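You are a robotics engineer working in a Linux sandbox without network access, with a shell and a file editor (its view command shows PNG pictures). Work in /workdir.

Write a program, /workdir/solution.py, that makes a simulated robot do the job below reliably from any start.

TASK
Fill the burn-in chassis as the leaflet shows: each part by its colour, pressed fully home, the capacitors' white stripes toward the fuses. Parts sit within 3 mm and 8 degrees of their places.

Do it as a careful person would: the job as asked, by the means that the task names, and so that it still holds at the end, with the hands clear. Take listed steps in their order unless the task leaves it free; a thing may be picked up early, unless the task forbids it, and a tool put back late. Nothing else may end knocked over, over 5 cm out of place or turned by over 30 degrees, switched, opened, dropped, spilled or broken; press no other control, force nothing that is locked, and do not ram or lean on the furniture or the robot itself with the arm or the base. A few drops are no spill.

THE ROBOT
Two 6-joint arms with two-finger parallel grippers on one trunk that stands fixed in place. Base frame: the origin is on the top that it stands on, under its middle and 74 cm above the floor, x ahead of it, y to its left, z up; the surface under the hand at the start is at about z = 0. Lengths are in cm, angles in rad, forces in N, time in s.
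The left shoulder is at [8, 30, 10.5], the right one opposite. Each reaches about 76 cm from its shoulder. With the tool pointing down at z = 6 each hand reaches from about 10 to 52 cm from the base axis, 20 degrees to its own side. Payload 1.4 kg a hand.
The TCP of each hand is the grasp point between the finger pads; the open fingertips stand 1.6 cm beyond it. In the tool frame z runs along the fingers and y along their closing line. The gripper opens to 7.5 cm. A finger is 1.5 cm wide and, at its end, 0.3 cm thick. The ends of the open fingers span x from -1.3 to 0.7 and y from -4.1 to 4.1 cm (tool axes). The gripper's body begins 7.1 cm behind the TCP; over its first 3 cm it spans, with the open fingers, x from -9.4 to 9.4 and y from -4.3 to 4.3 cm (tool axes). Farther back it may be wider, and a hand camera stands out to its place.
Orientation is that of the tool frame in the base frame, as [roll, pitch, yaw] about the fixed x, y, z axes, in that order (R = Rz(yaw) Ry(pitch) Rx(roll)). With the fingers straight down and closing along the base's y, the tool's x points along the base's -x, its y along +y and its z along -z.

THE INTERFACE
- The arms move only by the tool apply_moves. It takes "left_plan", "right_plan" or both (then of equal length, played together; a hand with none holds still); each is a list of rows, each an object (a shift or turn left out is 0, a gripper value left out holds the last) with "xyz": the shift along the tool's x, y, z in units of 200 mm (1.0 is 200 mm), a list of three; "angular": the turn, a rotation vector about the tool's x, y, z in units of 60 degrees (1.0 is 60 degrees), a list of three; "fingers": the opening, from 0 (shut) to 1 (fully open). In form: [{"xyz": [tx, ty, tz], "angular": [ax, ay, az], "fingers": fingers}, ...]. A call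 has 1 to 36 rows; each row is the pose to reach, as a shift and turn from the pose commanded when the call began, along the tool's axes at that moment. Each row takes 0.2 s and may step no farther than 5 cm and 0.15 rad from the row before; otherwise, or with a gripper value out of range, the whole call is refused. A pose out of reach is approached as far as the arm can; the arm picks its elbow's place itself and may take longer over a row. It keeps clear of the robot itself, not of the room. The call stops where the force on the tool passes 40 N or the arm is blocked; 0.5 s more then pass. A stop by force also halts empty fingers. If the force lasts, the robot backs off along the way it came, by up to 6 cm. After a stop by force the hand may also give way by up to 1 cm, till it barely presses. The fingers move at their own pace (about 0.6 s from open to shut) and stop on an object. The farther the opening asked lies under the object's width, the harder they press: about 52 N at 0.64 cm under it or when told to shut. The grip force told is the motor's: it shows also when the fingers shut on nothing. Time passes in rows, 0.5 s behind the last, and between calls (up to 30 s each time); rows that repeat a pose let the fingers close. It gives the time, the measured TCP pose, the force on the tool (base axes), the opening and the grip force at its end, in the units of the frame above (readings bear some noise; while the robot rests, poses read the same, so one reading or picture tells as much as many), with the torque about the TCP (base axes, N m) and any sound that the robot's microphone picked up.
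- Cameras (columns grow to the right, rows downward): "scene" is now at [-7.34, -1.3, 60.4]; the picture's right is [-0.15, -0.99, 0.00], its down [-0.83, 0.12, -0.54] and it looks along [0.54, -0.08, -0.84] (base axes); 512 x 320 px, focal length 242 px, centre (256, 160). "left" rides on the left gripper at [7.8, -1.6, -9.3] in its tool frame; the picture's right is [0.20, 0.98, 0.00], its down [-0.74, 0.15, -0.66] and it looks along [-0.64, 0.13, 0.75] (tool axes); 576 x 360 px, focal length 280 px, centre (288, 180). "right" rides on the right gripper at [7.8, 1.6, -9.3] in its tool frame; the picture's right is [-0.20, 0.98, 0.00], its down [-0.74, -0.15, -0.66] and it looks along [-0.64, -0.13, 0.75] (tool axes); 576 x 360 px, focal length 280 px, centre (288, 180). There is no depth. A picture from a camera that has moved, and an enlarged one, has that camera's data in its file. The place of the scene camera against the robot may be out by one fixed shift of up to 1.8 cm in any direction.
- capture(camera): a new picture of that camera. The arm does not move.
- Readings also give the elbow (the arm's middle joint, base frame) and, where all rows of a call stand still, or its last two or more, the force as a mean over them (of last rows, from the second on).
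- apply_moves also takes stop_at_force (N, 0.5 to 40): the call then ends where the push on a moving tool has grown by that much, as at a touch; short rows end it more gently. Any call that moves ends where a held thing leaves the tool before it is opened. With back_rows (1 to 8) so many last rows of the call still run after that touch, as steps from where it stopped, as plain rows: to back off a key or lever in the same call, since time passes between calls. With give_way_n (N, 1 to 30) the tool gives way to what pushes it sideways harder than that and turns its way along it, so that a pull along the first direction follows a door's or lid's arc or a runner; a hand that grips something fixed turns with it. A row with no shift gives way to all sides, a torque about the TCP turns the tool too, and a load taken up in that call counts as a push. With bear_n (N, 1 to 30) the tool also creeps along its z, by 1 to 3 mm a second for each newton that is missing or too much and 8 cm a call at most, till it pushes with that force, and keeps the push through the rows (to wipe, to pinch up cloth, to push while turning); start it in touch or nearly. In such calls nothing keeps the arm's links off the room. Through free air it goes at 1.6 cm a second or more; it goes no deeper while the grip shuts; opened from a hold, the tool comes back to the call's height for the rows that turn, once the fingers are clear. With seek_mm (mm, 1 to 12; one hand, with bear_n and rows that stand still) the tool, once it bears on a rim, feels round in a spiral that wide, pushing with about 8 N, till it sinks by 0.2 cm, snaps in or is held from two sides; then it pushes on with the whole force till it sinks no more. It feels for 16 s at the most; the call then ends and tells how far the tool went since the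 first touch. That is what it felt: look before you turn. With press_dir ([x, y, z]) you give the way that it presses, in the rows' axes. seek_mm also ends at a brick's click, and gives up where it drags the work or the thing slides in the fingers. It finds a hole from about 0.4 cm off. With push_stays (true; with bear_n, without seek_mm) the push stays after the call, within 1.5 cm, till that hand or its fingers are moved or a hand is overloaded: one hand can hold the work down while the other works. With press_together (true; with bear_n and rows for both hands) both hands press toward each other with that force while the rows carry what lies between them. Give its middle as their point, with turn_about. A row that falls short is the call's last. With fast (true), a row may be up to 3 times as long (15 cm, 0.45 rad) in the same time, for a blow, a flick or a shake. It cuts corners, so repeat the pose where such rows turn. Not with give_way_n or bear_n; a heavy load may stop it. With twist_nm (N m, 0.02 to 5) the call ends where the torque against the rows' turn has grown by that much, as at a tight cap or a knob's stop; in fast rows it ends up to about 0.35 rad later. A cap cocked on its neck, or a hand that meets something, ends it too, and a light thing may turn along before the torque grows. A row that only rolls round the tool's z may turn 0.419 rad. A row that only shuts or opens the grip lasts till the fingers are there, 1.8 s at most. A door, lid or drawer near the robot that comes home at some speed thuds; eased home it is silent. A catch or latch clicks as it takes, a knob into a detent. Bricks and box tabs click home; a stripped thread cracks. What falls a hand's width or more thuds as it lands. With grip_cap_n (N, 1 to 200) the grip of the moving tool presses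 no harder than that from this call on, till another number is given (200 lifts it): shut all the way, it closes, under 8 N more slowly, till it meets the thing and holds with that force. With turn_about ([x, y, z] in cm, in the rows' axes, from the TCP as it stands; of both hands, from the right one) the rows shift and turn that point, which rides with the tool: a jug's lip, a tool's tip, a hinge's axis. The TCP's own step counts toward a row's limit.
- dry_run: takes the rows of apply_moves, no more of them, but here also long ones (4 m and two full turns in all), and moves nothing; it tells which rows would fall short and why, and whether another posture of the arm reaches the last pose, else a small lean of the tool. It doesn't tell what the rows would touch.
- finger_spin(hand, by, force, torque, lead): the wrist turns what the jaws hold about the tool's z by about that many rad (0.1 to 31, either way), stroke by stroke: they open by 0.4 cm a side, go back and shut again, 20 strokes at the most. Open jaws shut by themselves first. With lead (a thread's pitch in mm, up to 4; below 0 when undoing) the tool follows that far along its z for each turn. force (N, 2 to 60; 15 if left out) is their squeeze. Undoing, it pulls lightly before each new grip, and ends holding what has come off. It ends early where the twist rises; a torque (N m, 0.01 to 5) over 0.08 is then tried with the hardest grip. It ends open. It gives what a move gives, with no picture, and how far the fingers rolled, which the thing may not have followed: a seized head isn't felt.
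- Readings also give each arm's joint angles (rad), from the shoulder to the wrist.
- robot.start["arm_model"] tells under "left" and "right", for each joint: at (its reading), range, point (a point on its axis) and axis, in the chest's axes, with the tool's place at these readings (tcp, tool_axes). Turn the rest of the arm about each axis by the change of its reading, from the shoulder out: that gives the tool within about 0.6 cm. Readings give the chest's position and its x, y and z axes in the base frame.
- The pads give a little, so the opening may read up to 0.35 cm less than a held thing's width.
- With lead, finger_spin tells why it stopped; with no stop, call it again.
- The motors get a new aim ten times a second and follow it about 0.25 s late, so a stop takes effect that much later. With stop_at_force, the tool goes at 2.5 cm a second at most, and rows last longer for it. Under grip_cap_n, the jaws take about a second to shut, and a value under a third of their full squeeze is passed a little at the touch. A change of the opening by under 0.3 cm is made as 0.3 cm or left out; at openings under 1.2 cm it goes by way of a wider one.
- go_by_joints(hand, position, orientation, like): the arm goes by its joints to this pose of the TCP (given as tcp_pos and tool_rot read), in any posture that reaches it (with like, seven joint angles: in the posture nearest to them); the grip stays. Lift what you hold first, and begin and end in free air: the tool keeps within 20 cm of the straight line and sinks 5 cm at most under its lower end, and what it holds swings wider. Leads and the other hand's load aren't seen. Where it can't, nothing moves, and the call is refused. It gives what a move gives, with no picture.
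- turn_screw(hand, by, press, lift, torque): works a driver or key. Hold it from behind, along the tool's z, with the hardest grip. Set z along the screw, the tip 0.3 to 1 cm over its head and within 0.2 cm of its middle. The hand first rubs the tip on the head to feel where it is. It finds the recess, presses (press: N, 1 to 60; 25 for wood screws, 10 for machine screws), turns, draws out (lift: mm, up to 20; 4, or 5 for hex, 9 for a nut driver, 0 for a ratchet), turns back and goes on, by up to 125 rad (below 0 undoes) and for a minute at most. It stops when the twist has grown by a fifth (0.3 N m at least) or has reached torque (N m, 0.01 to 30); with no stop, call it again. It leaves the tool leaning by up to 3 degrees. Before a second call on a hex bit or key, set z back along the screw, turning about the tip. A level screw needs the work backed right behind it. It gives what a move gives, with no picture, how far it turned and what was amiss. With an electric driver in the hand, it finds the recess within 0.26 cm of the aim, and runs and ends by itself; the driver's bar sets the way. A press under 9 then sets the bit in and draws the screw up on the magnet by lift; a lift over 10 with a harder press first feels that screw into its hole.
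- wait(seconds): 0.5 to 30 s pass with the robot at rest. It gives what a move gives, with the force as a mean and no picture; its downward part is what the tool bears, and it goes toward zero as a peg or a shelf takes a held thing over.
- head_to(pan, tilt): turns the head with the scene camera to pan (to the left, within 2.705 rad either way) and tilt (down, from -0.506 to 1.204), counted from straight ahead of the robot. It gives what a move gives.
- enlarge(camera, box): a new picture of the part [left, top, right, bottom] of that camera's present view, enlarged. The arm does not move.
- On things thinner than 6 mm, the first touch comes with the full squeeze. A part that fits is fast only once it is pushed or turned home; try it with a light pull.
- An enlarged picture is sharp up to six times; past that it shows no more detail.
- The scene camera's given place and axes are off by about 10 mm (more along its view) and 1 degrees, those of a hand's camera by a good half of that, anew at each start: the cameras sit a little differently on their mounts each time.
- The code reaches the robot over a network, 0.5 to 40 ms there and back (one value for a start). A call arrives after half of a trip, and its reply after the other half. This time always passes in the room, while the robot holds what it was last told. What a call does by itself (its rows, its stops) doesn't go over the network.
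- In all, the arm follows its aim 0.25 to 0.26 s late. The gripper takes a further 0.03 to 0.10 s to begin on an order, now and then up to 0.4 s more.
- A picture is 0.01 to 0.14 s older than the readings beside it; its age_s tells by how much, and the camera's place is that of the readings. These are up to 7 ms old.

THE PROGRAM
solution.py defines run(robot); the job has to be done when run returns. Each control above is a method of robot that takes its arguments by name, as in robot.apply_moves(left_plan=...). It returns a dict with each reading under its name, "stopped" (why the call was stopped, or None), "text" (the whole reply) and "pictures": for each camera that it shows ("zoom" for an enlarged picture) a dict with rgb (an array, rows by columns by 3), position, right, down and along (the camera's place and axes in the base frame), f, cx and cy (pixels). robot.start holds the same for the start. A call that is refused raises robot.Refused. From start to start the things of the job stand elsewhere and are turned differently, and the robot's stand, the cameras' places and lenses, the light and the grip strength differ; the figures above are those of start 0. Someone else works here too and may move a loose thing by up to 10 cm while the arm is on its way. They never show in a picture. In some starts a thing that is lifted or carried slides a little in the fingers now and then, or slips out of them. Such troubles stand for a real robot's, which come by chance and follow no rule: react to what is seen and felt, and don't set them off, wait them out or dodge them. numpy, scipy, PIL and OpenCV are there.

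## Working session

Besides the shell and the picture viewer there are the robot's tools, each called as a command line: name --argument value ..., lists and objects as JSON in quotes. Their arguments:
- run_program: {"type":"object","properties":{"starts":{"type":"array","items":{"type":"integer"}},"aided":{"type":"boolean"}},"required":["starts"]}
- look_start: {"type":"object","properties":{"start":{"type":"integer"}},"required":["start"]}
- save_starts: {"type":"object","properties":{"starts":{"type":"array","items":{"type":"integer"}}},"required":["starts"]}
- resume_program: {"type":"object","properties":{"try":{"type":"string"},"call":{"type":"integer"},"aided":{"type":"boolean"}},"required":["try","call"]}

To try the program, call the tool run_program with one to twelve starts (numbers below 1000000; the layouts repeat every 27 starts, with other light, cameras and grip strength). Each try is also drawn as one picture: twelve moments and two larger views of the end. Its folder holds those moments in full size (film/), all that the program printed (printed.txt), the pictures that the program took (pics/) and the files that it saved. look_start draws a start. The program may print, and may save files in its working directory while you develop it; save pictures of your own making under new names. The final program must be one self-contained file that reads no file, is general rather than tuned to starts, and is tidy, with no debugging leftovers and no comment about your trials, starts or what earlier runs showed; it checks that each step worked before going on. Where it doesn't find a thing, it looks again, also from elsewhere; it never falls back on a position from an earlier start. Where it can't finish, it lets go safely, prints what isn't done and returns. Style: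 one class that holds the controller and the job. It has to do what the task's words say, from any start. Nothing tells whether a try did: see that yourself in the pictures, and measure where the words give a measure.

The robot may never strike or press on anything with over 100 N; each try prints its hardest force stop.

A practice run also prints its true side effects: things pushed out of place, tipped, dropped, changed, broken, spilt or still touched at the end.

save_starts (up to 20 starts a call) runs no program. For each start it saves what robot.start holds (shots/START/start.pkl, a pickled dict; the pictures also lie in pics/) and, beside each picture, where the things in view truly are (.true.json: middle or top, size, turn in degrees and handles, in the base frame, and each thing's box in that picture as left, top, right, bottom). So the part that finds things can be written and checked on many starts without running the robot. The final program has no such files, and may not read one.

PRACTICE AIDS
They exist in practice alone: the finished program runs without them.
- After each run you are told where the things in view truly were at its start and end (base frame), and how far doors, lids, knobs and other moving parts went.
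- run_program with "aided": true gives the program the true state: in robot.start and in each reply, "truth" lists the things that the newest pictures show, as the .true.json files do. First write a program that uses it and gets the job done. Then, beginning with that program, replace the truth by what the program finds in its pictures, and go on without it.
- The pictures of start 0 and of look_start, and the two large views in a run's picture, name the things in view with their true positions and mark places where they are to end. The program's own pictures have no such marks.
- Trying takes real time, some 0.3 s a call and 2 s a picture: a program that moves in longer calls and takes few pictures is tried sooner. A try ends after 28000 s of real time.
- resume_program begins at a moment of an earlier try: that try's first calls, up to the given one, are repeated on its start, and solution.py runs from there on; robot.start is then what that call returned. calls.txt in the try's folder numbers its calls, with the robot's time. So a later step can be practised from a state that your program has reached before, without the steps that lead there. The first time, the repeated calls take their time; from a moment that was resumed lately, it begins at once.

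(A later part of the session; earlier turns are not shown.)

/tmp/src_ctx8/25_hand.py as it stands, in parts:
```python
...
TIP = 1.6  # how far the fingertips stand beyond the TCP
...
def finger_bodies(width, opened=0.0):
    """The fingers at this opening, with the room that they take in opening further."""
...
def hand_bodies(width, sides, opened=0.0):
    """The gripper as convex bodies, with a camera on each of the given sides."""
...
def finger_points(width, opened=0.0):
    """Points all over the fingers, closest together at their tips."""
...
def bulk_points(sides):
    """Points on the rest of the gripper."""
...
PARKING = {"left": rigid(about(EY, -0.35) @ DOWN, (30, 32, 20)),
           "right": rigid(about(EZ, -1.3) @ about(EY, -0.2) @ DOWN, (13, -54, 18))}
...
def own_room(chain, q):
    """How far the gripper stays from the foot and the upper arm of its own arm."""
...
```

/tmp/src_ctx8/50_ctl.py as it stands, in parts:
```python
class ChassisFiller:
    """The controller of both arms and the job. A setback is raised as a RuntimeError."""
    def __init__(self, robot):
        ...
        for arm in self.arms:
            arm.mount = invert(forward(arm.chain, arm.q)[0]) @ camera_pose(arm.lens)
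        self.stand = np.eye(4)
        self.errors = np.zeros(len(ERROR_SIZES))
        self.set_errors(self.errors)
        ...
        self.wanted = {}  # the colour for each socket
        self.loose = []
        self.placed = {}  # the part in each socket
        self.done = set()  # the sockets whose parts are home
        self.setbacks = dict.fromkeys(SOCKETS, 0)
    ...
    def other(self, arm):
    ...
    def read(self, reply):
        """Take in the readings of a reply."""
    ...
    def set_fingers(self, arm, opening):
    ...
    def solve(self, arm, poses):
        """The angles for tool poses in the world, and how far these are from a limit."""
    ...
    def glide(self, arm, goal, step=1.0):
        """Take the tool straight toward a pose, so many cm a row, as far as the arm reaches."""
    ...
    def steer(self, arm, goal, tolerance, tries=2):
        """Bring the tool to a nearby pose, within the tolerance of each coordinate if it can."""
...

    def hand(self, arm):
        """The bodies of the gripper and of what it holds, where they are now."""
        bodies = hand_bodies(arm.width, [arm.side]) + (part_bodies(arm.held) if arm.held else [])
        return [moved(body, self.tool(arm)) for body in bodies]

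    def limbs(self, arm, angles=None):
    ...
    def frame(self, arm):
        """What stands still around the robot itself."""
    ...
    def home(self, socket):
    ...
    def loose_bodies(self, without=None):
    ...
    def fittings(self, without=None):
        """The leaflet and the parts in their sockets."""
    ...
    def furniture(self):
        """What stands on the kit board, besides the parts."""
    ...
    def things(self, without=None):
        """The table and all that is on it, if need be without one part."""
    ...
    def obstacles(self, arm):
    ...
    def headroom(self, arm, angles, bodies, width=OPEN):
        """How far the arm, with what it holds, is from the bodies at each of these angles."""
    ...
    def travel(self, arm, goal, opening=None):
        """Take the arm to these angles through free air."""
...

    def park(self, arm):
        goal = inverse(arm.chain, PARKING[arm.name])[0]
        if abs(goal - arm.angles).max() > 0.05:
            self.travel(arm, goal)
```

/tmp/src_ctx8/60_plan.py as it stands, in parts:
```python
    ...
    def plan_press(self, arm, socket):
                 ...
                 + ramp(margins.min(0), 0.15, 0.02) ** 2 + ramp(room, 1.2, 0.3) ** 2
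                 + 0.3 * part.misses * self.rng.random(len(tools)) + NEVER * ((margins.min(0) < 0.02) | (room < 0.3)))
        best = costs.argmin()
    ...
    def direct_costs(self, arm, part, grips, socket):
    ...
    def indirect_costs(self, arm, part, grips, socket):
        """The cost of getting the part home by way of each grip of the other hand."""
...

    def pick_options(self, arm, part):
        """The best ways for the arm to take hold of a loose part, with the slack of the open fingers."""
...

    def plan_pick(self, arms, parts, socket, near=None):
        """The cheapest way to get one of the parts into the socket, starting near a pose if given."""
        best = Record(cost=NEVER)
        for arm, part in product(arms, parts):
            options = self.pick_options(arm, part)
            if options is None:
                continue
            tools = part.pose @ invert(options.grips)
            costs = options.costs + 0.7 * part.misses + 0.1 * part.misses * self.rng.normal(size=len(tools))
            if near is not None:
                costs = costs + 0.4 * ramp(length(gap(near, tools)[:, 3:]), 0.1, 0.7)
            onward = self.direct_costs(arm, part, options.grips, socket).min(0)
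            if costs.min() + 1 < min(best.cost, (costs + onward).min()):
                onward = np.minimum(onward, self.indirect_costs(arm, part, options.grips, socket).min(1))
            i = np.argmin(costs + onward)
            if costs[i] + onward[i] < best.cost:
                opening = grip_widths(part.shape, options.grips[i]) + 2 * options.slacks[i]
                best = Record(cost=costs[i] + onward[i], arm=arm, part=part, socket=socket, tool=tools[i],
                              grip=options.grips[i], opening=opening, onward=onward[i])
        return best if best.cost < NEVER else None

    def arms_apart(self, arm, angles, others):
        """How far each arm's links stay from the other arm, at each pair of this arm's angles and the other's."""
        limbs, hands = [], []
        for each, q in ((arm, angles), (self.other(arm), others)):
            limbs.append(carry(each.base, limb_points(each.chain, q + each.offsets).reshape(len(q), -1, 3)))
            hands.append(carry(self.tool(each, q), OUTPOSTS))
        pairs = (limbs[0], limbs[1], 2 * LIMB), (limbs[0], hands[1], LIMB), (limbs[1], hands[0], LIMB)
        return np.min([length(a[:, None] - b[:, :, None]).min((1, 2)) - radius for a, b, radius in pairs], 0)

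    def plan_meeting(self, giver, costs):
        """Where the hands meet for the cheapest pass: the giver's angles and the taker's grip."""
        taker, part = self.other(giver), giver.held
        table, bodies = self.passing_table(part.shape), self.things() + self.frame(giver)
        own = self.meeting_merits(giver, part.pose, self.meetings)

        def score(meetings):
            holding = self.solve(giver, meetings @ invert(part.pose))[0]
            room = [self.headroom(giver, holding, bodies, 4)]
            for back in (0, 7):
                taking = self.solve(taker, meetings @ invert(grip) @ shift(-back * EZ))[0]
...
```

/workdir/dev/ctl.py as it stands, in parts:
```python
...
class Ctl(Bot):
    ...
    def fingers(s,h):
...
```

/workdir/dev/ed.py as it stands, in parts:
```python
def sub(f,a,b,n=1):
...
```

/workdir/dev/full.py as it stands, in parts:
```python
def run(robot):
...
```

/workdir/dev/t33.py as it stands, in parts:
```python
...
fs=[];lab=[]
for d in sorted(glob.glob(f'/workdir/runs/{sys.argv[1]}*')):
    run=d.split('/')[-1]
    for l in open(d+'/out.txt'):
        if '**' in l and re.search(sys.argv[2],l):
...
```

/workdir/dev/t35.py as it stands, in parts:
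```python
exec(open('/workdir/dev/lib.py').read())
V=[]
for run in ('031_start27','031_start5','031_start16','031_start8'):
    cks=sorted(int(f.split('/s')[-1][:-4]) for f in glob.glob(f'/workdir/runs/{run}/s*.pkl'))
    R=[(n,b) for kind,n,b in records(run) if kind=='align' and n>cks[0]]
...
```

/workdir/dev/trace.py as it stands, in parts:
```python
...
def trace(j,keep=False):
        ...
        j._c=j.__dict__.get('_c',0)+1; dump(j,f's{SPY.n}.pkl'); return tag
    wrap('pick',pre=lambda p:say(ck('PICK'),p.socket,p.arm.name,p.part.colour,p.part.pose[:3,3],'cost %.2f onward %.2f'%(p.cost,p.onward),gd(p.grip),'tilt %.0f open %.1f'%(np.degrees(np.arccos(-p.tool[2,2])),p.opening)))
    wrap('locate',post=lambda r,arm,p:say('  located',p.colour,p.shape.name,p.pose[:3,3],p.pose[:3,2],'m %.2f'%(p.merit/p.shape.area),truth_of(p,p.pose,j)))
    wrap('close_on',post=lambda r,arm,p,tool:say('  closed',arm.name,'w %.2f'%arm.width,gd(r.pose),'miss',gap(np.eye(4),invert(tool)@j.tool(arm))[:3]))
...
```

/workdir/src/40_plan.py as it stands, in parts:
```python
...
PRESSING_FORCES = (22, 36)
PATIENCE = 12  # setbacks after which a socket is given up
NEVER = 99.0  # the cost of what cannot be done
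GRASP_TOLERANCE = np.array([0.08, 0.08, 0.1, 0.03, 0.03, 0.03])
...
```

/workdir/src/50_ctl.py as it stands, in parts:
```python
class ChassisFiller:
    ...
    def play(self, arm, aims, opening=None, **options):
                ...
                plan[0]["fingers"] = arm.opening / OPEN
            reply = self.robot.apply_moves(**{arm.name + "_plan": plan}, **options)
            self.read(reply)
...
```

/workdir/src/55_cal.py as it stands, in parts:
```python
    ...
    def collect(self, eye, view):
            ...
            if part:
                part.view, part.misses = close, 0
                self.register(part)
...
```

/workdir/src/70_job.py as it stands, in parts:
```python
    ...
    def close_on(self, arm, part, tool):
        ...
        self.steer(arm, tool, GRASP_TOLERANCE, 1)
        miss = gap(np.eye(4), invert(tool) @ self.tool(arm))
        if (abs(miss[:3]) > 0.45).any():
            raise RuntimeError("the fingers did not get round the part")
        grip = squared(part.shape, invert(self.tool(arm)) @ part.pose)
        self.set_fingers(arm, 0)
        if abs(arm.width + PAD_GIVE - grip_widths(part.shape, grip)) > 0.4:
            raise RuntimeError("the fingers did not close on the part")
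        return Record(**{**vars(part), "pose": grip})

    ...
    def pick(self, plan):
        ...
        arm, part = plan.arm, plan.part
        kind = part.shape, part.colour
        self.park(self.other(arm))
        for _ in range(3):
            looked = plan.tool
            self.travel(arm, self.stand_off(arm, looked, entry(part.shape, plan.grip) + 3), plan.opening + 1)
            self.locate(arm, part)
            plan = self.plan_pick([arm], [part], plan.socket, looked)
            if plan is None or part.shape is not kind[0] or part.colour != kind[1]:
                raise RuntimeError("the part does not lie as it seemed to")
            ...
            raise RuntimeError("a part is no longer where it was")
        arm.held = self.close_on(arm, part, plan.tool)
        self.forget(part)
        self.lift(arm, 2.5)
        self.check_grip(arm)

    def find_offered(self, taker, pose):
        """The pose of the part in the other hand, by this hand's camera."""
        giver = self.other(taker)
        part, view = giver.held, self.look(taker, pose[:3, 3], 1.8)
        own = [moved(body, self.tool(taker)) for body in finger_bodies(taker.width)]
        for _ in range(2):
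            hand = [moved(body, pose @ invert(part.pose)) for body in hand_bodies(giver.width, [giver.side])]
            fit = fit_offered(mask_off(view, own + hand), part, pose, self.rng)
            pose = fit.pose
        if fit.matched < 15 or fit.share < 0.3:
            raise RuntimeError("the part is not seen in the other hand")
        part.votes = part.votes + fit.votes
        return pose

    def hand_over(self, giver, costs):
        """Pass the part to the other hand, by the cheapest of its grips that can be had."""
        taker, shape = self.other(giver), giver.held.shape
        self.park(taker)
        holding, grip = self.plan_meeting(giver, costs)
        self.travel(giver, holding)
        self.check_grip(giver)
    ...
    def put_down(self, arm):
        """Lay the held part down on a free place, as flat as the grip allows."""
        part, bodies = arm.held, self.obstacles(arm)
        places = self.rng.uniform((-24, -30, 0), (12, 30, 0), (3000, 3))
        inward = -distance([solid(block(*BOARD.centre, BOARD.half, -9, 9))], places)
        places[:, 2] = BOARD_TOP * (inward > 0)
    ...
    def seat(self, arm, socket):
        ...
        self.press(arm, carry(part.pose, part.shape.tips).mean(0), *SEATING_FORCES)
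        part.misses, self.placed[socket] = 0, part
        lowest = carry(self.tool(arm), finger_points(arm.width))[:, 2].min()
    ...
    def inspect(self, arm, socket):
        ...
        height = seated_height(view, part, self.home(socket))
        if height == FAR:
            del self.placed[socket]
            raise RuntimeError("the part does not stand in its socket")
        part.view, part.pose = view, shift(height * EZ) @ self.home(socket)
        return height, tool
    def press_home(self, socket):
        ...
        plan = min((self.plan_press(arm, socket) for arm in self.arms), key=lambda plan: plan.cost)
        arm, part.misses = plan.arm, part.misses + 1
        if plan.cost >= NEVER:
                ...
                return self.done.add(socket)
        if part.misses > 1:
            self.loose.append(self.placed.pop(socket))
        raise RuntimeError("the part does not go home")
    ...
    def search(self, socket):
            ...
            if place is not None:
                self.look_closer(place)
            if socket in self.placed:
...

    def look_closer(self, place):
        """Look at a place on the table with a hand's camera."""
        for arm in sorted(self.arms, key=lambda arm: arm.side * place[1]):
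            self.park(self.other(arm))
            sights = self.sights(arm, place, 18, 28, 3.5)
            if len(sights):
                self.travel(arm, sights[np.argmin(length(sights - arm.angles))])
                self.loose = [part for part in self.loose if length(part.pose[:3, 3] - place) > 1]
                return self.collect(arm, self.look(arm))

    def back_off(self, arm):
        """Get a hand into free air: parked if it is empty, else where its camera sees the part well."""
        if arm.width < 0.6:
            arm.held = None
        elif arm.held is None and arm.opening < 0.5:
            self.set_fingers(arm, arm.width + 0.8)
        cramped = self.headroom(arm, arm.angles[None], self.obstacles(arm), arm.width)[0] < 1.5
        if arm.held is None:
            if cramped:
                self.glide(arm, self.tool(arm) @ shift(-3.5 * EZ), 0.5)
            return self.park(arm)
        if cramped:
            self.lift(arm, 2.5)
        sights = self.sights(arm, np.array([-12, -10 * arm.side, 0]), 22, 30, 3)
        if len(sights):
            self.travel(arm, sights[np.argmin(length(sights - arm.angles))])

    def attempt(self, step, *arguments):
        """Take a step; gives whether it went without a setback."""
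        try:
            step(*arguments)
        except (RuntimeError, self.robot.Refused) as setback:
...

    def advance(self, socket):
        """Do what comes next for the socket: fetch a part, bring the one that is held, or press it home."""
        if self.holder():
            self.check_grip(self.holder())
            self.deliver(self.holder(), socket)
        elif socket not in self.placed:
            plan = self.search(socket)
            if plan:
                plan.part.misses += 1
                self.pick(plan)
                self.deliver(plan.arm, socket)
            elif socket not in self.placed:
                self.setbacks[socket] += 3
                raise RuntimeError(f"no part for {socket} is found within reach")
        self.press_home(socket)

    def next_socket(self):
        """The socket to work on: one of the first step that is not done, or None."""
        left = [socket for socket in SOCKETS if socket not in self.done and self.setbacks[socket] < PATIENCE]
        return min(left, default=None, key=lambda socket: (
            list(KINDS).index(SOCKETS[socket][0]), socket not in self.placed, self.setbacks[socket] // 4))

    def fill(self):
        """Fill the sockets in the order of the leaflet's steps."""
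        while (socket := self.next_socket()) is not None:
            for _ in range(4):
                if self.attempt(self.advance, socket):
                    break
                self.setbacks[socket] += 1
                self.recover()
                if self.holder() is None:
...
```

```bash
cd /workdir && cat > /tmp/e2.py <<'EOF'
exec(open('/workdir/dev/ed.py').read())
sub('src/50_ctl.py','''        self.loose = []
''','''        self.loose = []
        self.visited = []  # each place to which a hand has been sent for a part
''')
sub('src/50_ctl.py','''    def hand(self, arm):
        """The bodies of the gripper and of what it holds, where they are now."""
        bodies = hand_bodies(arm.width, [arm.side]) + (part_bodies(arm.held) if arm.held else [])
        return [moved(body, self.tool(arm)) for body in bodies]
''','''    def hand(self, arm, angles=None):
        """The bodies of the gripper and of what it holds, now or at the given angles."""
        bodies = hand_bodies(arm.width, [arm.side]) + (part_bodies(arm.held) if arm.held else [])
        return [moved(body, self.tool(arm, angles)) for body in bodies]
''')
sub('src/50_ctl.py','''            arm.mount = invert(forward(arm.chain, arm.q)[0]) @ camera_pose(arm.lens)
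''','''            arm.mount = invert(forward(arm.chain, arm.q)[0]) @ camera_pose(arm.lens)
            arm.rest = inverse(arm.chain, PARKING[arm.name])[0]
''')
redef('src/50_ctl.py','park','''
    def park(self, arm):
        if abs(arm.rest - arm.angles).max() > 0.05:
            self.travel(arm, arm.rest)

    def parked(self, arm):
        """The bodies of an arm once it is parked."""
        return self.hand(arm, arm.rest) + self.limbs(arm, arm.rest)
''')
sub('src/55_cal.py',"part.view, part.misses = close, 0","part.view, part.tries = close, 0")
sub('src/60_plan.py',"0.3 * part.misses * self.rng.random(len(tools))","0.3 * part.tries * self.rng.random(len(tools))")
redef('src/60_plan.py','pick_options','''
    def visits(self, part):
        return sum(length(place - part.pose[:3, 3]) < 1.5 for place in self.visited)

    def approach_costs(self, arm, part, angles):
        """The cost of being at each of these angles to look at a loose part, with the other arm parked."""
        eyes = (self.tool(arm, angles) @ arm.mount)[:, :3, 3]
        hidden = hidden_share(self.things(part), eyes, carry(part.pose, corners((0, 0, 0), 0.6 * part.shape.half)))
        return 2 * ramp(hidden, 0.2, 0.8) + NEVER * (self.headroom(arm, angles, self.parked(self.other(arm)), 4) < 3)

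    def pick_options(self, arm, part):
        """The best ways for the arm to take hold of a loose part, with the slack of the open fingers."""
        shape, loose = part.shape, self.loose_bodies(part)
        walls = self.furniture() + self.fittings() + self.frame(arm)
        grips = pick_grips(shape)
        grips = grips[(part.pose @ invert(grips))[:, 2, 2] < -0.35]
        tools = part.pose @ invert(grips)
        angles, margins = self.solve(arm, np.array([tools, tools @ shift(-4.5 * EZ), shift(2 * EZ) @ tools]))
        keep = np.flatnonzero(margins.min(0) > 0.03)
        keep = keep[finger_room(shape, grips[keep], tools[keep], GROUND, 0.4) > -0.03]
        if not len(keep):
            return None
        grips, tools, angles, margins = grips[keep], tools[keep], angles[:, keep], margins.min(0)[keep]
        slacks, risks = np.array([0.3, 0.5, 0.8]), []
        for slack in slacks:
            room = np.minimum(finger_room(shape, grips, tools, walls, slack), slack)
            crowd = finger_room(shape, grips, tools, loose, slack)
            risks.append(1.5 * ramp(room, 0.7, 0) ** 2 + 6 * np.maximum(-room, 0) + NEVER * (room < -0.3)
                         + 2 * ramp(crowd, 0.4, -0.6) ** 2)
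        bulk = distance(GROUND + walls + loose, carry(tools, bulk_points([arm.side]))).min(-1)
        folded = np.minimum(own_room(arm.chain, angles[0]), own_room(arm.chain, angles[1]))
        slacks, risks = slacks[np.argmin(risks, 0)], np.min(risks, 0) + grip_costs(shape, grips)
        costs = (risks + 0.6 * (1 + tools[:, 2, 2]) + 0.5 * ramp(margins, 0.15, 0.03) ** 2
                 + 0.6 * abs(tools[:, 2, 1]) + 0.5 * ramp(bulk, 2, 0.5) + NEVER * ((bulk < 0.5) | (folded < 0.5))
                 + self.approach_costs(arm, part, angles[1]))
        chosen = []
        for i in np.argsort(costs)[:np.sum(costs < NEVER)]:
            if len(chosen) < 36 and all(abs(gap(tools[i], tools[chosen])) @ (1, 1, 0.2, 3, 3, 3) > 0.6):
                chosen.append(i)
        return chosen and Record(grips=grips[chosen], slacks=slacks[chosen], costs=costs[chosen], risks=risks[chosen])
''')
redef('src/60_plan.py','plan_pick','''
    def plan_pick(self, arms, parts, socket, near=None):
        """The cheapest way to get one of the parts into the socket, starting near a pose if given."""
        best = Record(cost=NEVER)
        for arm, part in product(arms, parts):
            options = self.pick_options(arm, part)
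            if not options:
                continue
            tools, tight = part.pose @ invert(options.grips), options.risks > TIGHT
            costs = options.costs + 3 * tight + self.visits(part) * self.rng.normal(0.7, 0.1, len(tools))
            if near is not None:
                costs = costs + 0.4 * ramp(length(gap(near, tools)[:, 3:]), 0.1, 0.7)
            onward = self.direct_costs(arm, part, options.grips, socket).min(0)
            if costs.min() + 1 < min(best.cost, (costs + onward).min()):
                onward = np.minimum(onward, self.indirect_costs(arm, part, options.grips, socket).min(1))
            i = np.argmin(costs + onward)
            if costs[i] + onward[i] < best.cost:
                opening = grip_widths(part.shape, options.grips[i]) + 2 * options.slacks[i]
                best = Record(cost=costs[i] + onward[i], step=self.pick, arm=arm, part=part, socket=socket,
                              tool=tools[i], grip=options.grips[i], opening=opening, tight=tight[i])
        return best if best.cost < NEVER else None

    def push_options(self, part):
        """The best few shifts that slide a loose part into the open, and their costs."""
        bodies = self.furniture() + self.fittings() + self.loose_bodies(part)
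        points = carry(part.pose, np.r_[part.shape.probes, part.shape.tips])
        heading, reach = grid(spread(np.pi, 0.13), (2, 3.5, 5, 7, 9)).T
        ways = about(EZ, heading)[..., 0] * reach[:, None]
        room = distance(bodies, points + ways[:, None, None] * np.linspace(0, 1, 10)[:, None, None], 1.5)
        scraping = min(room[0, 0].min(), 0) - room.min((1, 2))
        rolling = length(np.cross(unit(ways), part.pose[:3, 2])) * (part.shape.name == "capacitor")
        costs = (2 * ramp(room[:, -1].min(1), 1.2, 0) + 3 * ramp(room[:, -1], 1.2, 0).mean(1) + 0.08 * reach
                 + 4 * np.maximum(scraping, 0) + rolling ** 2 + 0.4 * ramp(abs(np.sin(2 * (
                     heading - np.arctan2(part.pose[1, 2], part.pose[0, 2])))), 0.2, 1)
                 + NEVER * ((scraping > 0.25) | (room[0, 0].min() < -0.4) | (points[:, 2].min() > 1.5)))
        best = np.argsort(costs)[:min(np.sum(costs < NEVER), 40)]
        return zip(ways[best], costs[best])

    def plan_push(self, arms, parts):
        """The best way to push one of the parts into the open with the shut fingertips."""
        best = Record(cost=NEVER)
        yaw, lean = grid(spread(np.pi, 0.26), (-0.5, -0.25, 0, 0.25, 0.5)).T
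        spins = about(EZ, yaw) @ about(EY, lean) @ DOWN
        for arm, part in product(arms, parts):
            points = np.concatenate([body.points for body in part_bodies(part)])
            bodies = self.things(part) + self.frame(arm)
            for way, cost in self.push_options(part):
                if cost > best.cost:
                    break
                behind = ((points - part.pose[:3, 3]) @ unit(way)).min() - 1.1
                start = (part.pose[:3, 3] + behind * unit(way)) * (1, 1, 0) + (points[:, 2].min() + 0.55) * EZ
                tools = rigid(spins, start) @ shift(-TIP * EZ)
                stops = np.array([5 * EZ, 0 * EZ, way / 2, way + 0.6 * unit(way)])
                angles, margins = self.solve(arm, shift(stops)[:, None] @ tools)
                room = np.min([self.headroom(arm, each, bodies, 0) for each in angles[1:]], 0)
                room = np.minimum(room, distance(part_bodies(part), carry(tools, finger_points(0))).min(1))
                costs = (cost + lean ** 2 + 2 * ramp(room, 0.45, 0) ** 2 + self.approach_costs(arm, part, angles[0])
                         + self.visits(part) * self.rng.normal(0.7, 0.2, len(tools))
                         + NEVER * ((margins.min(0) < 0.05) | (room < 0.05) | (abs(angles[0] - angles[-1]).max(1) > 1)))
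                i = costs.argmin()
                if costs[i] < best.cost:
                    best = Record(cost=costs[i], step=self.push, arm=arm, part=part, tool=tools[i], way=stops[-1])
        return best if best.cost < NEVER else None
''')
sub('src/40_plan.py',"NEVER = 99.0","TIGHT = 1.3  # the risk from which a part is pushed into the open before it is picked up\nNEVER = 99.0")
EOF
python3 /tmp/e2.py && cat > dev/t32.py <<'EOF'
exec(open('/workdir/dev/lib.py').read())
def first(run): return restore(f'{run}/s%d.pkl'%min(int(f.split('/s')[-1][:-4]) for f in glob.glob(f'/workdir/runs/{run}/s*.pkl')))
ChassisFiller.push=None; ims=[];lab=[]
for d in sorted(glob.glob(f'/workdir/runs/{sys.argv[1]}*')):
    run=d.split('/')[-1]; j=first(run); allp=list(j.loose); print(run,len(allp)); j.visited=[]
    for a in j.arms: a.rest=inverse(a.chain,PARKING[a.name])[0]
    for k,name in enumerate(KINDS):
        j.loose=[p for p in allp if list(KINDS).index(p.shape.name)>=k]
        j.placed={s:Record(shape=SHAPES[v[0]]) for s,v in SOCKETS.items() if list(KINDS).index(v[0])<k}
        for p in [p for p in j.loose if p.shape.name==name]:
            best=None
            for arm in j.arms:
                o=j.pick_options(arm,p)
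                if o and (best is None or o.risks.min()<best[0]): i=o.risks.argmin(); best=(o.risks[i],arm.name[0],o.grips[i],o.slacks[i])
            if best is None or best[0]>.9:
                s='NONE'
                if best: s='%.1f %s slack %.1f room %.2f area %.2f'%(best[0],best[1],best[3],finger_room(p.shape,best[2][None],(p.pose@invert(best[2]))[None],j.furniture()+j.fittings(),best[3])[0],grip_costs(p.shape,best[2][None])[0])
                t=time.time(); q=j.plan_push(j.arms,[p])
                print('  ',p.colour[:3],name[:3],p.pose[:3,3].round(1),p.pose[:3,2].round(1),s,'| push',q and ('%.1f %s %s'%(q.cost,q.arm.name[0],q.way[:2].round(1))),'%.0fs'%(time.time()-t))
                if q and (best is None or best[0]>TIGHT):
                    im=overlay(p.view,p.shape,p.pose); wire(p.view,[moved(b,q.tool) for b in finger_bodies(0)[:2]],im); wire(p.view,[moved(p.shape.body,shift(q.way)@p.pose)],im,col=(0,0,255)); ims.append(im); lab.append(run[9:])
mont(ims[:12],4,400,labels=lab[:12])
EOF
python3 dev/t32.py 031
```

```text
031_start13 13
   yel fus [-10.9  25.5   1.6] [ 0.6 -0.8  0.1] 1.9 r slack 0.3 room 0.07 area 0.73 | push 0.2 l [-1.1  2.3] 0s
031_start16 13
   red lin [  5.7 -26.    1.6] [ 0.1  1.  -0. ] NONE | push 0.4 r [-0.4 -5.6] 2s
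   blu fus [-16.   20.6   1.3] [ 0.3 -0.9 -0.1] 1.1 r slack 0.8 room 0.29 area 0.56 | push 0.3 r [-0.8  4. ] 2s
031_start23 13
   blu cap [ 4.  18.5  2. ] [ 0.  1. -0.] 2.5 r slack 0.5 room -0.03 area 0.78 | push 4.4 r [ 0.8 -2.5] 3s
   bro cap [ 4.2 24.6  2. ] [ 0. -1. -0.] 1.8 l slack 0.5 room 0.09 area 0.31 | push 2.2 l [1.4 2.2] 2s
   blu cap [ 12.3 -24.4   2.1] [-0.2 -1.   0. ] 3.2 r slack 0.3 room -0.27 area 0.13 | push 1.1 r [1.3 3.9] 3s
   blu fus [-5.6 21.3  2.5] [ 0.   0.3 -0.9] 1.5 l slack 0.3 room 0.21 area 0.78 | push 2.3 l [-9.4  1.9] 2s
031_start25 13
031_start27 13
   blu cap [ 4.7 18.9  2.1] [-0.5 -0.9  0. ] 1.1 l slack 0.3 room 0.21 area 0.34 | push 2.0 l [1.1 2.3] 0s
   blu fus [-10.4  27.4   1.6] [-0.5 -0.9 -0.1] 2.8 l slack 0.3 room -0.07 area 0.88 | push 0.3 l [-1.4 -2.2] 0s
031_start3 13
   bro cap [ 4.3 25.6  2.1] [ 0.2  1.  -0. ] 1.9 l slack 0.3 room 0.06 area 0.65 | push 0.4 l [1.1 5.5] 0s
031_start5 13
   bro cap [ 12.3 -19.2   2.3] [ 0.1  1.  -0. ] 3.2 r slack 0.8 room -0.16 area 0.75 | push 0.9 r [1.9 9.4] 3s
031_start8 13
   blu cap [12.2 21.1  2. ] [-0.3  0.9  0. ] 2.5 l slack 0.3 room -0.03 area 0.78 | push 2.1 l [ 3.9 -1.3] 4s
   blu cap [  4.4 -26.2   2. ] [0.2 1.  0. ] 1.8 r slack 0.3 room 0.03 area 0.40 | push 1.5 r [ 1.8 -5.3] 4s
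```

View /tmp/a.png

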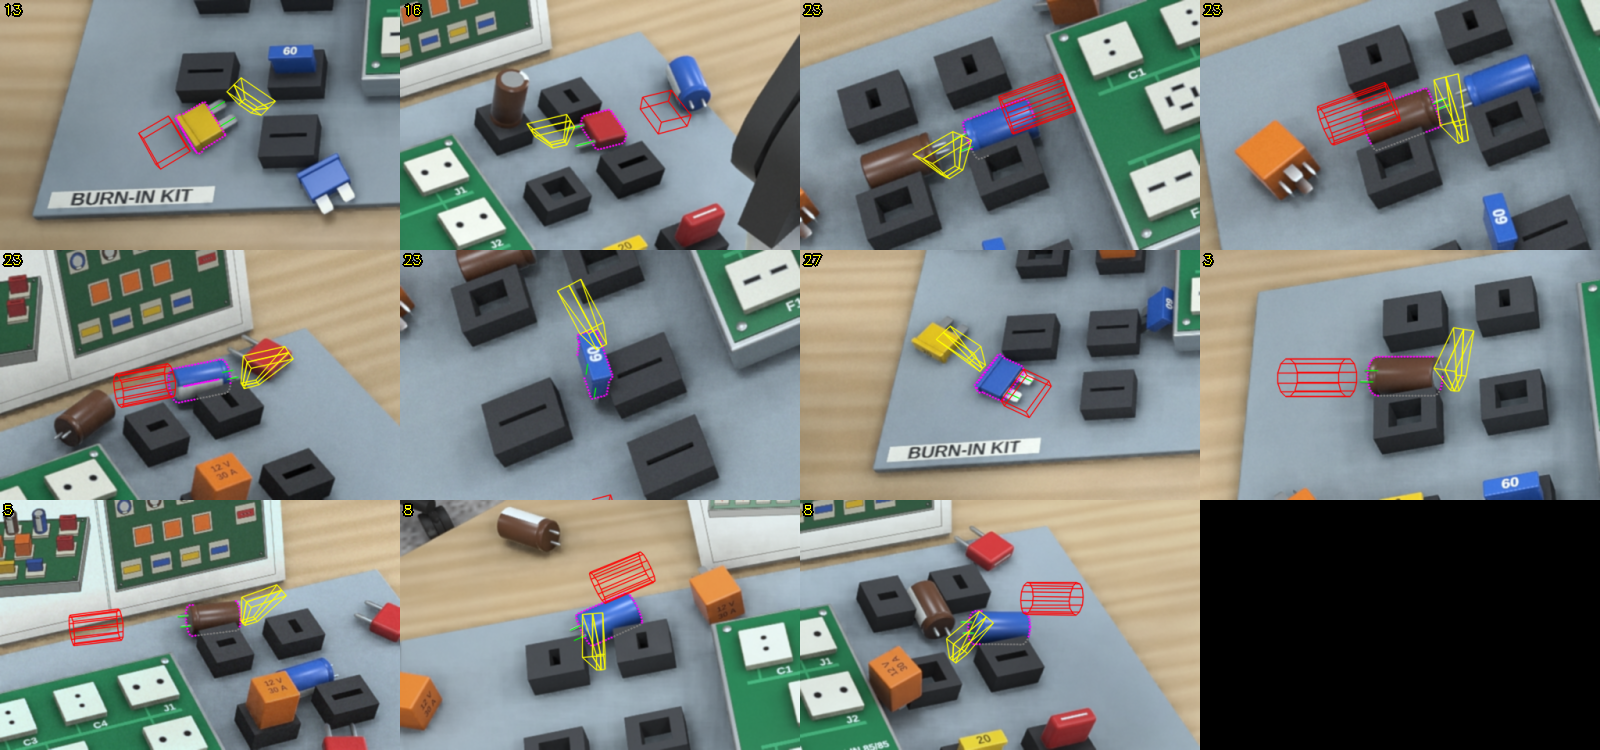

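```bash
cd /workdir && cat > /tmp/e3.py <<'EOF'
exec(open('/workdir/dev/ed.py').read())
F='src/70_job.py'
sub(F,'''        miss = gap(np.eye(4), invert(tool) @ self.tool(arm))
        if (abs(miss[:3]) > 0.45).any():
            raise RuntimeError("the fingers did not get round the part")
        grip = squared(part.shape, invert(self.tool(arm)) @ part.pose)
''','''        miss = gap(np.eye(4), invert(tool) @ self.tool(arm))[:3]
        grip = squared(part.shape, invert(self.tool(arm)) @ part.pose)
        if abs(miss[1]) > 0.6 or length(miss) > 0.9 or (length(miss) > 0.4 and grip_costs(part.shape, grip) >= NEVER):
            raise RuntimeError("the fingers did not get round the part")
''')
sub(F,'''        kind = part.shape, part.colour
        self.park''','''        kind, tight = (part.shape, part.colour), plan.tight
        self.park''')
sub(F,"            if plan is None or part.shape is not kind[0] or part.colour != kind[1]:","            if plan is None or plan.tight > tight or part.shape is not kind[0] or part.colour != kind[1]:")
sub(F,'''        self.lift(arm, 2.5)
        self.check_grip(arm)

''','''        self.lift(arm, 2.5)
        self.check_grip(arm)

    def push(self, plan):
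        """Push a part that lies too close to something into the open, and look where it has got to."""
        arm, part = plan.arm, plan.part
        self.park(self.other(arm))
        self.travel(arm, self.solve(arm, shift(6 * EZ) @ plan.tool)[0], 0)
        self.locate(arm, part)
        plan = self.plan_push([arm], [part])
        if plan is None:
            raise RuntimeError("the part does not lie as it seemed to")
        self.travel(arm, self.solve(arm, shift(4.5 * EZ) @ plan.tool)[0])
        self.glide(arm, plan.tool, 0.5)
        self.steer(arm, plan.tool, GRASP_TOLERANCE, 1)
        if length(gap(plan.tool, self.tool(arm))[:3]) > 0.6:
            raise RuntimeError("the fingers did not get behind the part")
        self.forget(part)
        self.glide(arm, shift(plan.way) @ plan.tool, 0.4)
        self.glide(arm, shift(5 * EZ - unit(plan.way)) @ self.tool(arm))
        self.survey()

''')
sub(F,'''        part, bodies = arm.held, self.obstacles(arm)
        places = self.rng.uniform((-24, -30, 0), (12, 30, 0), (3000, 3))
''','''        self.park(self.other(arm))
        part, bodies = arm.held, self.obstacles(arm)
        places = self.rng.uniform((-20, -30, 0), (12, 30, 0), (3000, 3))
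        places = places[carry(invert(arm.base), places)[:, 0] > 19]
''')
sub(F,"part.misses, self.placed[socket] = 0, part","part.tries, self.placed[socket] = 0, part")
sub(F,'''        if height == FAR:
            del self.placed[socket]
            raise''','''        if height == FAR:
            if part.tries > 1:
                del self.placed[socket]
            raise''')
sub(F,"arm, part.misses = plan.arm, part.misses + 1","arm, part.tries = plan.arm, part.tries + 1")
sub(F,"        if part.misses > 1:\n","        if part.tries > 1:\n")
redef(F,'search','''
    def choose(self, socket):
        """Plan to pick up a part for the socket, or to push one clear; every third try goes the other way."""
        spares = [part for part in self.loose if self.belongs(part, socket)]
        strays = [part for part in spares if self.on_chassis(part) and self.visits(part) < 3]
        plan = self.plan_pick(self.arms, strays, socket) or self.plan_pick(self.arms, spares, socket)
        if plan is None or plan.tight != (self.visits(plan.part) % 3 == 2):
            return self.plan_push(self.arms, spares) or plan
        return plan

    def search(self, socket):
        """Plan how to get at a part for the socket; where that fails, look again, from ever more places."""
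        stops = [None, None] + [part.pose[:3, 3] for part in self.loose if part.colour == self.wanted[socket]]
        for i, place in enumerate(stops + list(TOUR)):
            if i == 1:
                self.survey()
            if place is not None:
                self.look_closer(place)
            if socket in self.placed:
                return None
            if plan := self.choose(socket):
                return plan
        self.setbacks[socket] += 3
        raise RuntimeError(f"no part for {socket} is found within reach")
''')
redef(F,'look_closer','''
    def look_closer(self, place):
        """Look at a place on the table with a hand's camera."""
        self.loose = [part for part in self.loose if length(part.pose[:3, 3] - place) > 1]
        for arm in sorted(self.arms, key=lambda arm: arm.side * place[1]):
            self.park(self.other(arm))
            sights = self.sights(arm, place, 18, 28, 3.5)
            if len(sights):
                eyes = (self.tool(arm, sights) @ arm.mount)[:, :3, 3]
                hidden = hidden_share(self.things(), eyes, place + drum(1.5, [0.3], 6))
                self.travel(arm, sights[np.argmin(length(sights - arm.angles) + 5 * hidden)])
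                return self.collect(arm, self.look(arm))
''')
redef(F,'back_off','''
    def back_off(self, arm):
        """Get a hand into free air: parked if it is empty, else where its camera sees the part well."""
        def cramped():
            return self.headroom(arm, arm.angles[None], self.obstacles(arm), arm.width)[0] < 1.5

        if arm.width < 0.6:
            arm.held = None
        if arm.held is None:
            if arm.opening < 0.5:
                self.set_fingers(arm, arm.width + 1.0)
            for _ in range(2):
                if cramped():
                    self.glide(arm, self.tool(arm) @ shift(-3.5 * EZ), 0.5)
            return self.park(arm)
        if cramped():
            self.lift(arm, 2.5)
        sights = self.sights(arm, np.array([-12, -10 * arm.side, 0]), 22, 30, 3)
        if len(sights):
            self.travel(arm, sights[np.argmin(length(sights - arm.angles))])
''')
redef(F,'advance','''
    def advance(self, socket):
        """Do what comes next for the socket: fetch a part, bring the one that is held, or press it home."""
        if arm := self.holder():
            arm.held.tries += 1
            if arm.held.tries > 3 or socket in self.placed or not self.belongs(arm.held, socket):
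                self.put_down(arm)
                return self.survey()
            self.check_grip(arm)
        elif socket not in self.placed and (plan := self.search(socket)):
            self.visited.append(plan.part.pose[:3, 3])
            self.setbacks[socket] += plan.step == self.push
            plan.step(plan)
        if self.holder():
            self.deliver(self.holder(), socket)
        if socket in self.placed:
            self.press_home(socket)
''')
redef(F,'fill','''
    def fill(self):
        """Fill the sockets in the order of the leaflet's steps."""
        while (socket := self.next_socket()) is not None:
            if not self.attempt(self.advance, socket):
                self.setbacks[socket] += 1
                self.recover()
''')
sub(F,'''        return min(left, default=None, key=lambda socket: (
            list(KINDS).index(SOCKETS[socket][0]), socket not in self.placed, self.setbacks[socket] // 4))''','''        arm = self.holder()
        return min(left, default=None, key=lambda socket: (
            list(KINDS).index(SOCKETS[socket][0]), not (arm and self.belongs(arm.held, socket)),
            (socket in self.placed) == bool(arm), self.setbacks[socket] // 4))''')
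sub(F,"        return Record(**{**vars(part), \"pose\": grip})","        return Record(**{**vars(part), \"pose\": grip})")
sub(F,'''        arm.held = self.close_on(arm, part, plan.tool)
''','''        arm.held = self.close_on(arm, part, plan.tool)
        arm.held.tries = 0
''')
sub('src/40_plan.py',"PATIENCE = 12","PATIENCE = 16")
sub('dev/trace.py',"'cost %.2f onward %.2f'%(p.cost,p.onward)","'cost %.2f'%p.cost,'TIGHT'*int(p.tight)")
sub('dev/trace.py',"    wrap('locate',","    wrap('push',pre=lambda p:say(ck('PUSH'),p.arm.name,p.part.colour,p.part.pose[:3,3],p.way,'cost %.2f'%p.cost))\n    wrap('locate',")
EOF
python3 /tmp/e3.py && grep -n "misses" src/*.py | grep -v "30_vision\|35_find" ; cat > dev/sm.py <<'EOF'
# summary of traced runs: python3 dev/sm.py 031
import sys,glob,re,collections
for d in sorted(glob.glob(f'/workdir/runs/{sys.argv[1]}*'),key=lambda d:int(d.split('start')[1])):
    L=open(d+'/out.txt').read().split('\n'); c=collections.Counter(w for l in L for w in ('PICK','PUSH','PASS','SEAT','PRESS','DONE','PUT','look_closer') if '] '+w in l)
    print('==',d.split('/')[-1],' '.join(f'{k[:4]}{v}' for k,v in c.items()),' '.join(L[-2].split())[:40]); E=collections.defaultdict(list)
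    for l in L:
        n=l[1:5].strip(); t=' '.join(l[14:].split())
        m=re.search(r'DONE \w+ err \[(.*)\]',l)
        if '**' in l or '!!' in l or 'HALT' in l or not l.startswith('[') and l or (m and max(abs(float(x)) for x in m.group(1).split()[2:])>.11):
            t=t.replace('** Setback: ','').replace('apply_moves ','')
            E[t[:100] if not l.startswith('[') or m else re.sub(r'[\d.]+ N','N',t)[:60]].append(n+''.join('('+x+')' for x in re.findall(r'([\d.]+) N',t)[:1]*('!!' in t)))
    for t,n in E.items(): print('  ',t,':',' '.join(n[:10]),'+%d'%(len(n)-10) if len(n)>10 else '')
EOF
python3 dev/sm.py 031_start27
```

```text
src/10_geom.py:114:    """How many ray lengths from the origin each ray enters the body; infinite if it misses."""
src/50_ctl.py:148:        misses = length(steps @ rates.T - error) ** 2 + choices @ (length(rates.T) * SCATTER) ** 2
src/50_ctl.py:151:        return steps[np.argmin(misses + 1e6 * ~(allowed & (abs(steps).max(1) < 0.3)))]
src/55_cal.py:48:        def misses(errors):
src/55_cal.py:60:        self.errors = least_squares(misses, self.errors, max_nfev=12).x
== 031_start27 PICK16 PASS19 SEAT12 PRES24 DONE22 look25 [1300 1801.3] cpu 94
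   the part cannot be seated with this grip : 233 434 
   no grip was found that seats the part : 322 
   the fingers did not get round the part : 653 1167 
   !! stopped in row 7 (left hand): the force on the tool passe : 680(41) 
   the part does not stand in its socket : 753 1018 
   !! stopped in row 7 (right hand): the force on the tool pass : 840(40) 
   no part for J2 is found within reach : 952 
   the part does not lie as it seemed to : 1000 1298 
   a part is no longer where it was : 1058 1091 
   the fingers did not close on the part : 1237 
   HALT : 1300 
```

```bash
cd /workdir && sed -i 's/^LIMIT=.*/LIMIT=1400/' dev/full.py && dev/mk.sh dev/trace.py dev/full.py && df -h /workdir | tail -1 && du -sh runs
```

```text
/dev/vda        252G  7.4G   74G  10% /
5.0G	runs
```

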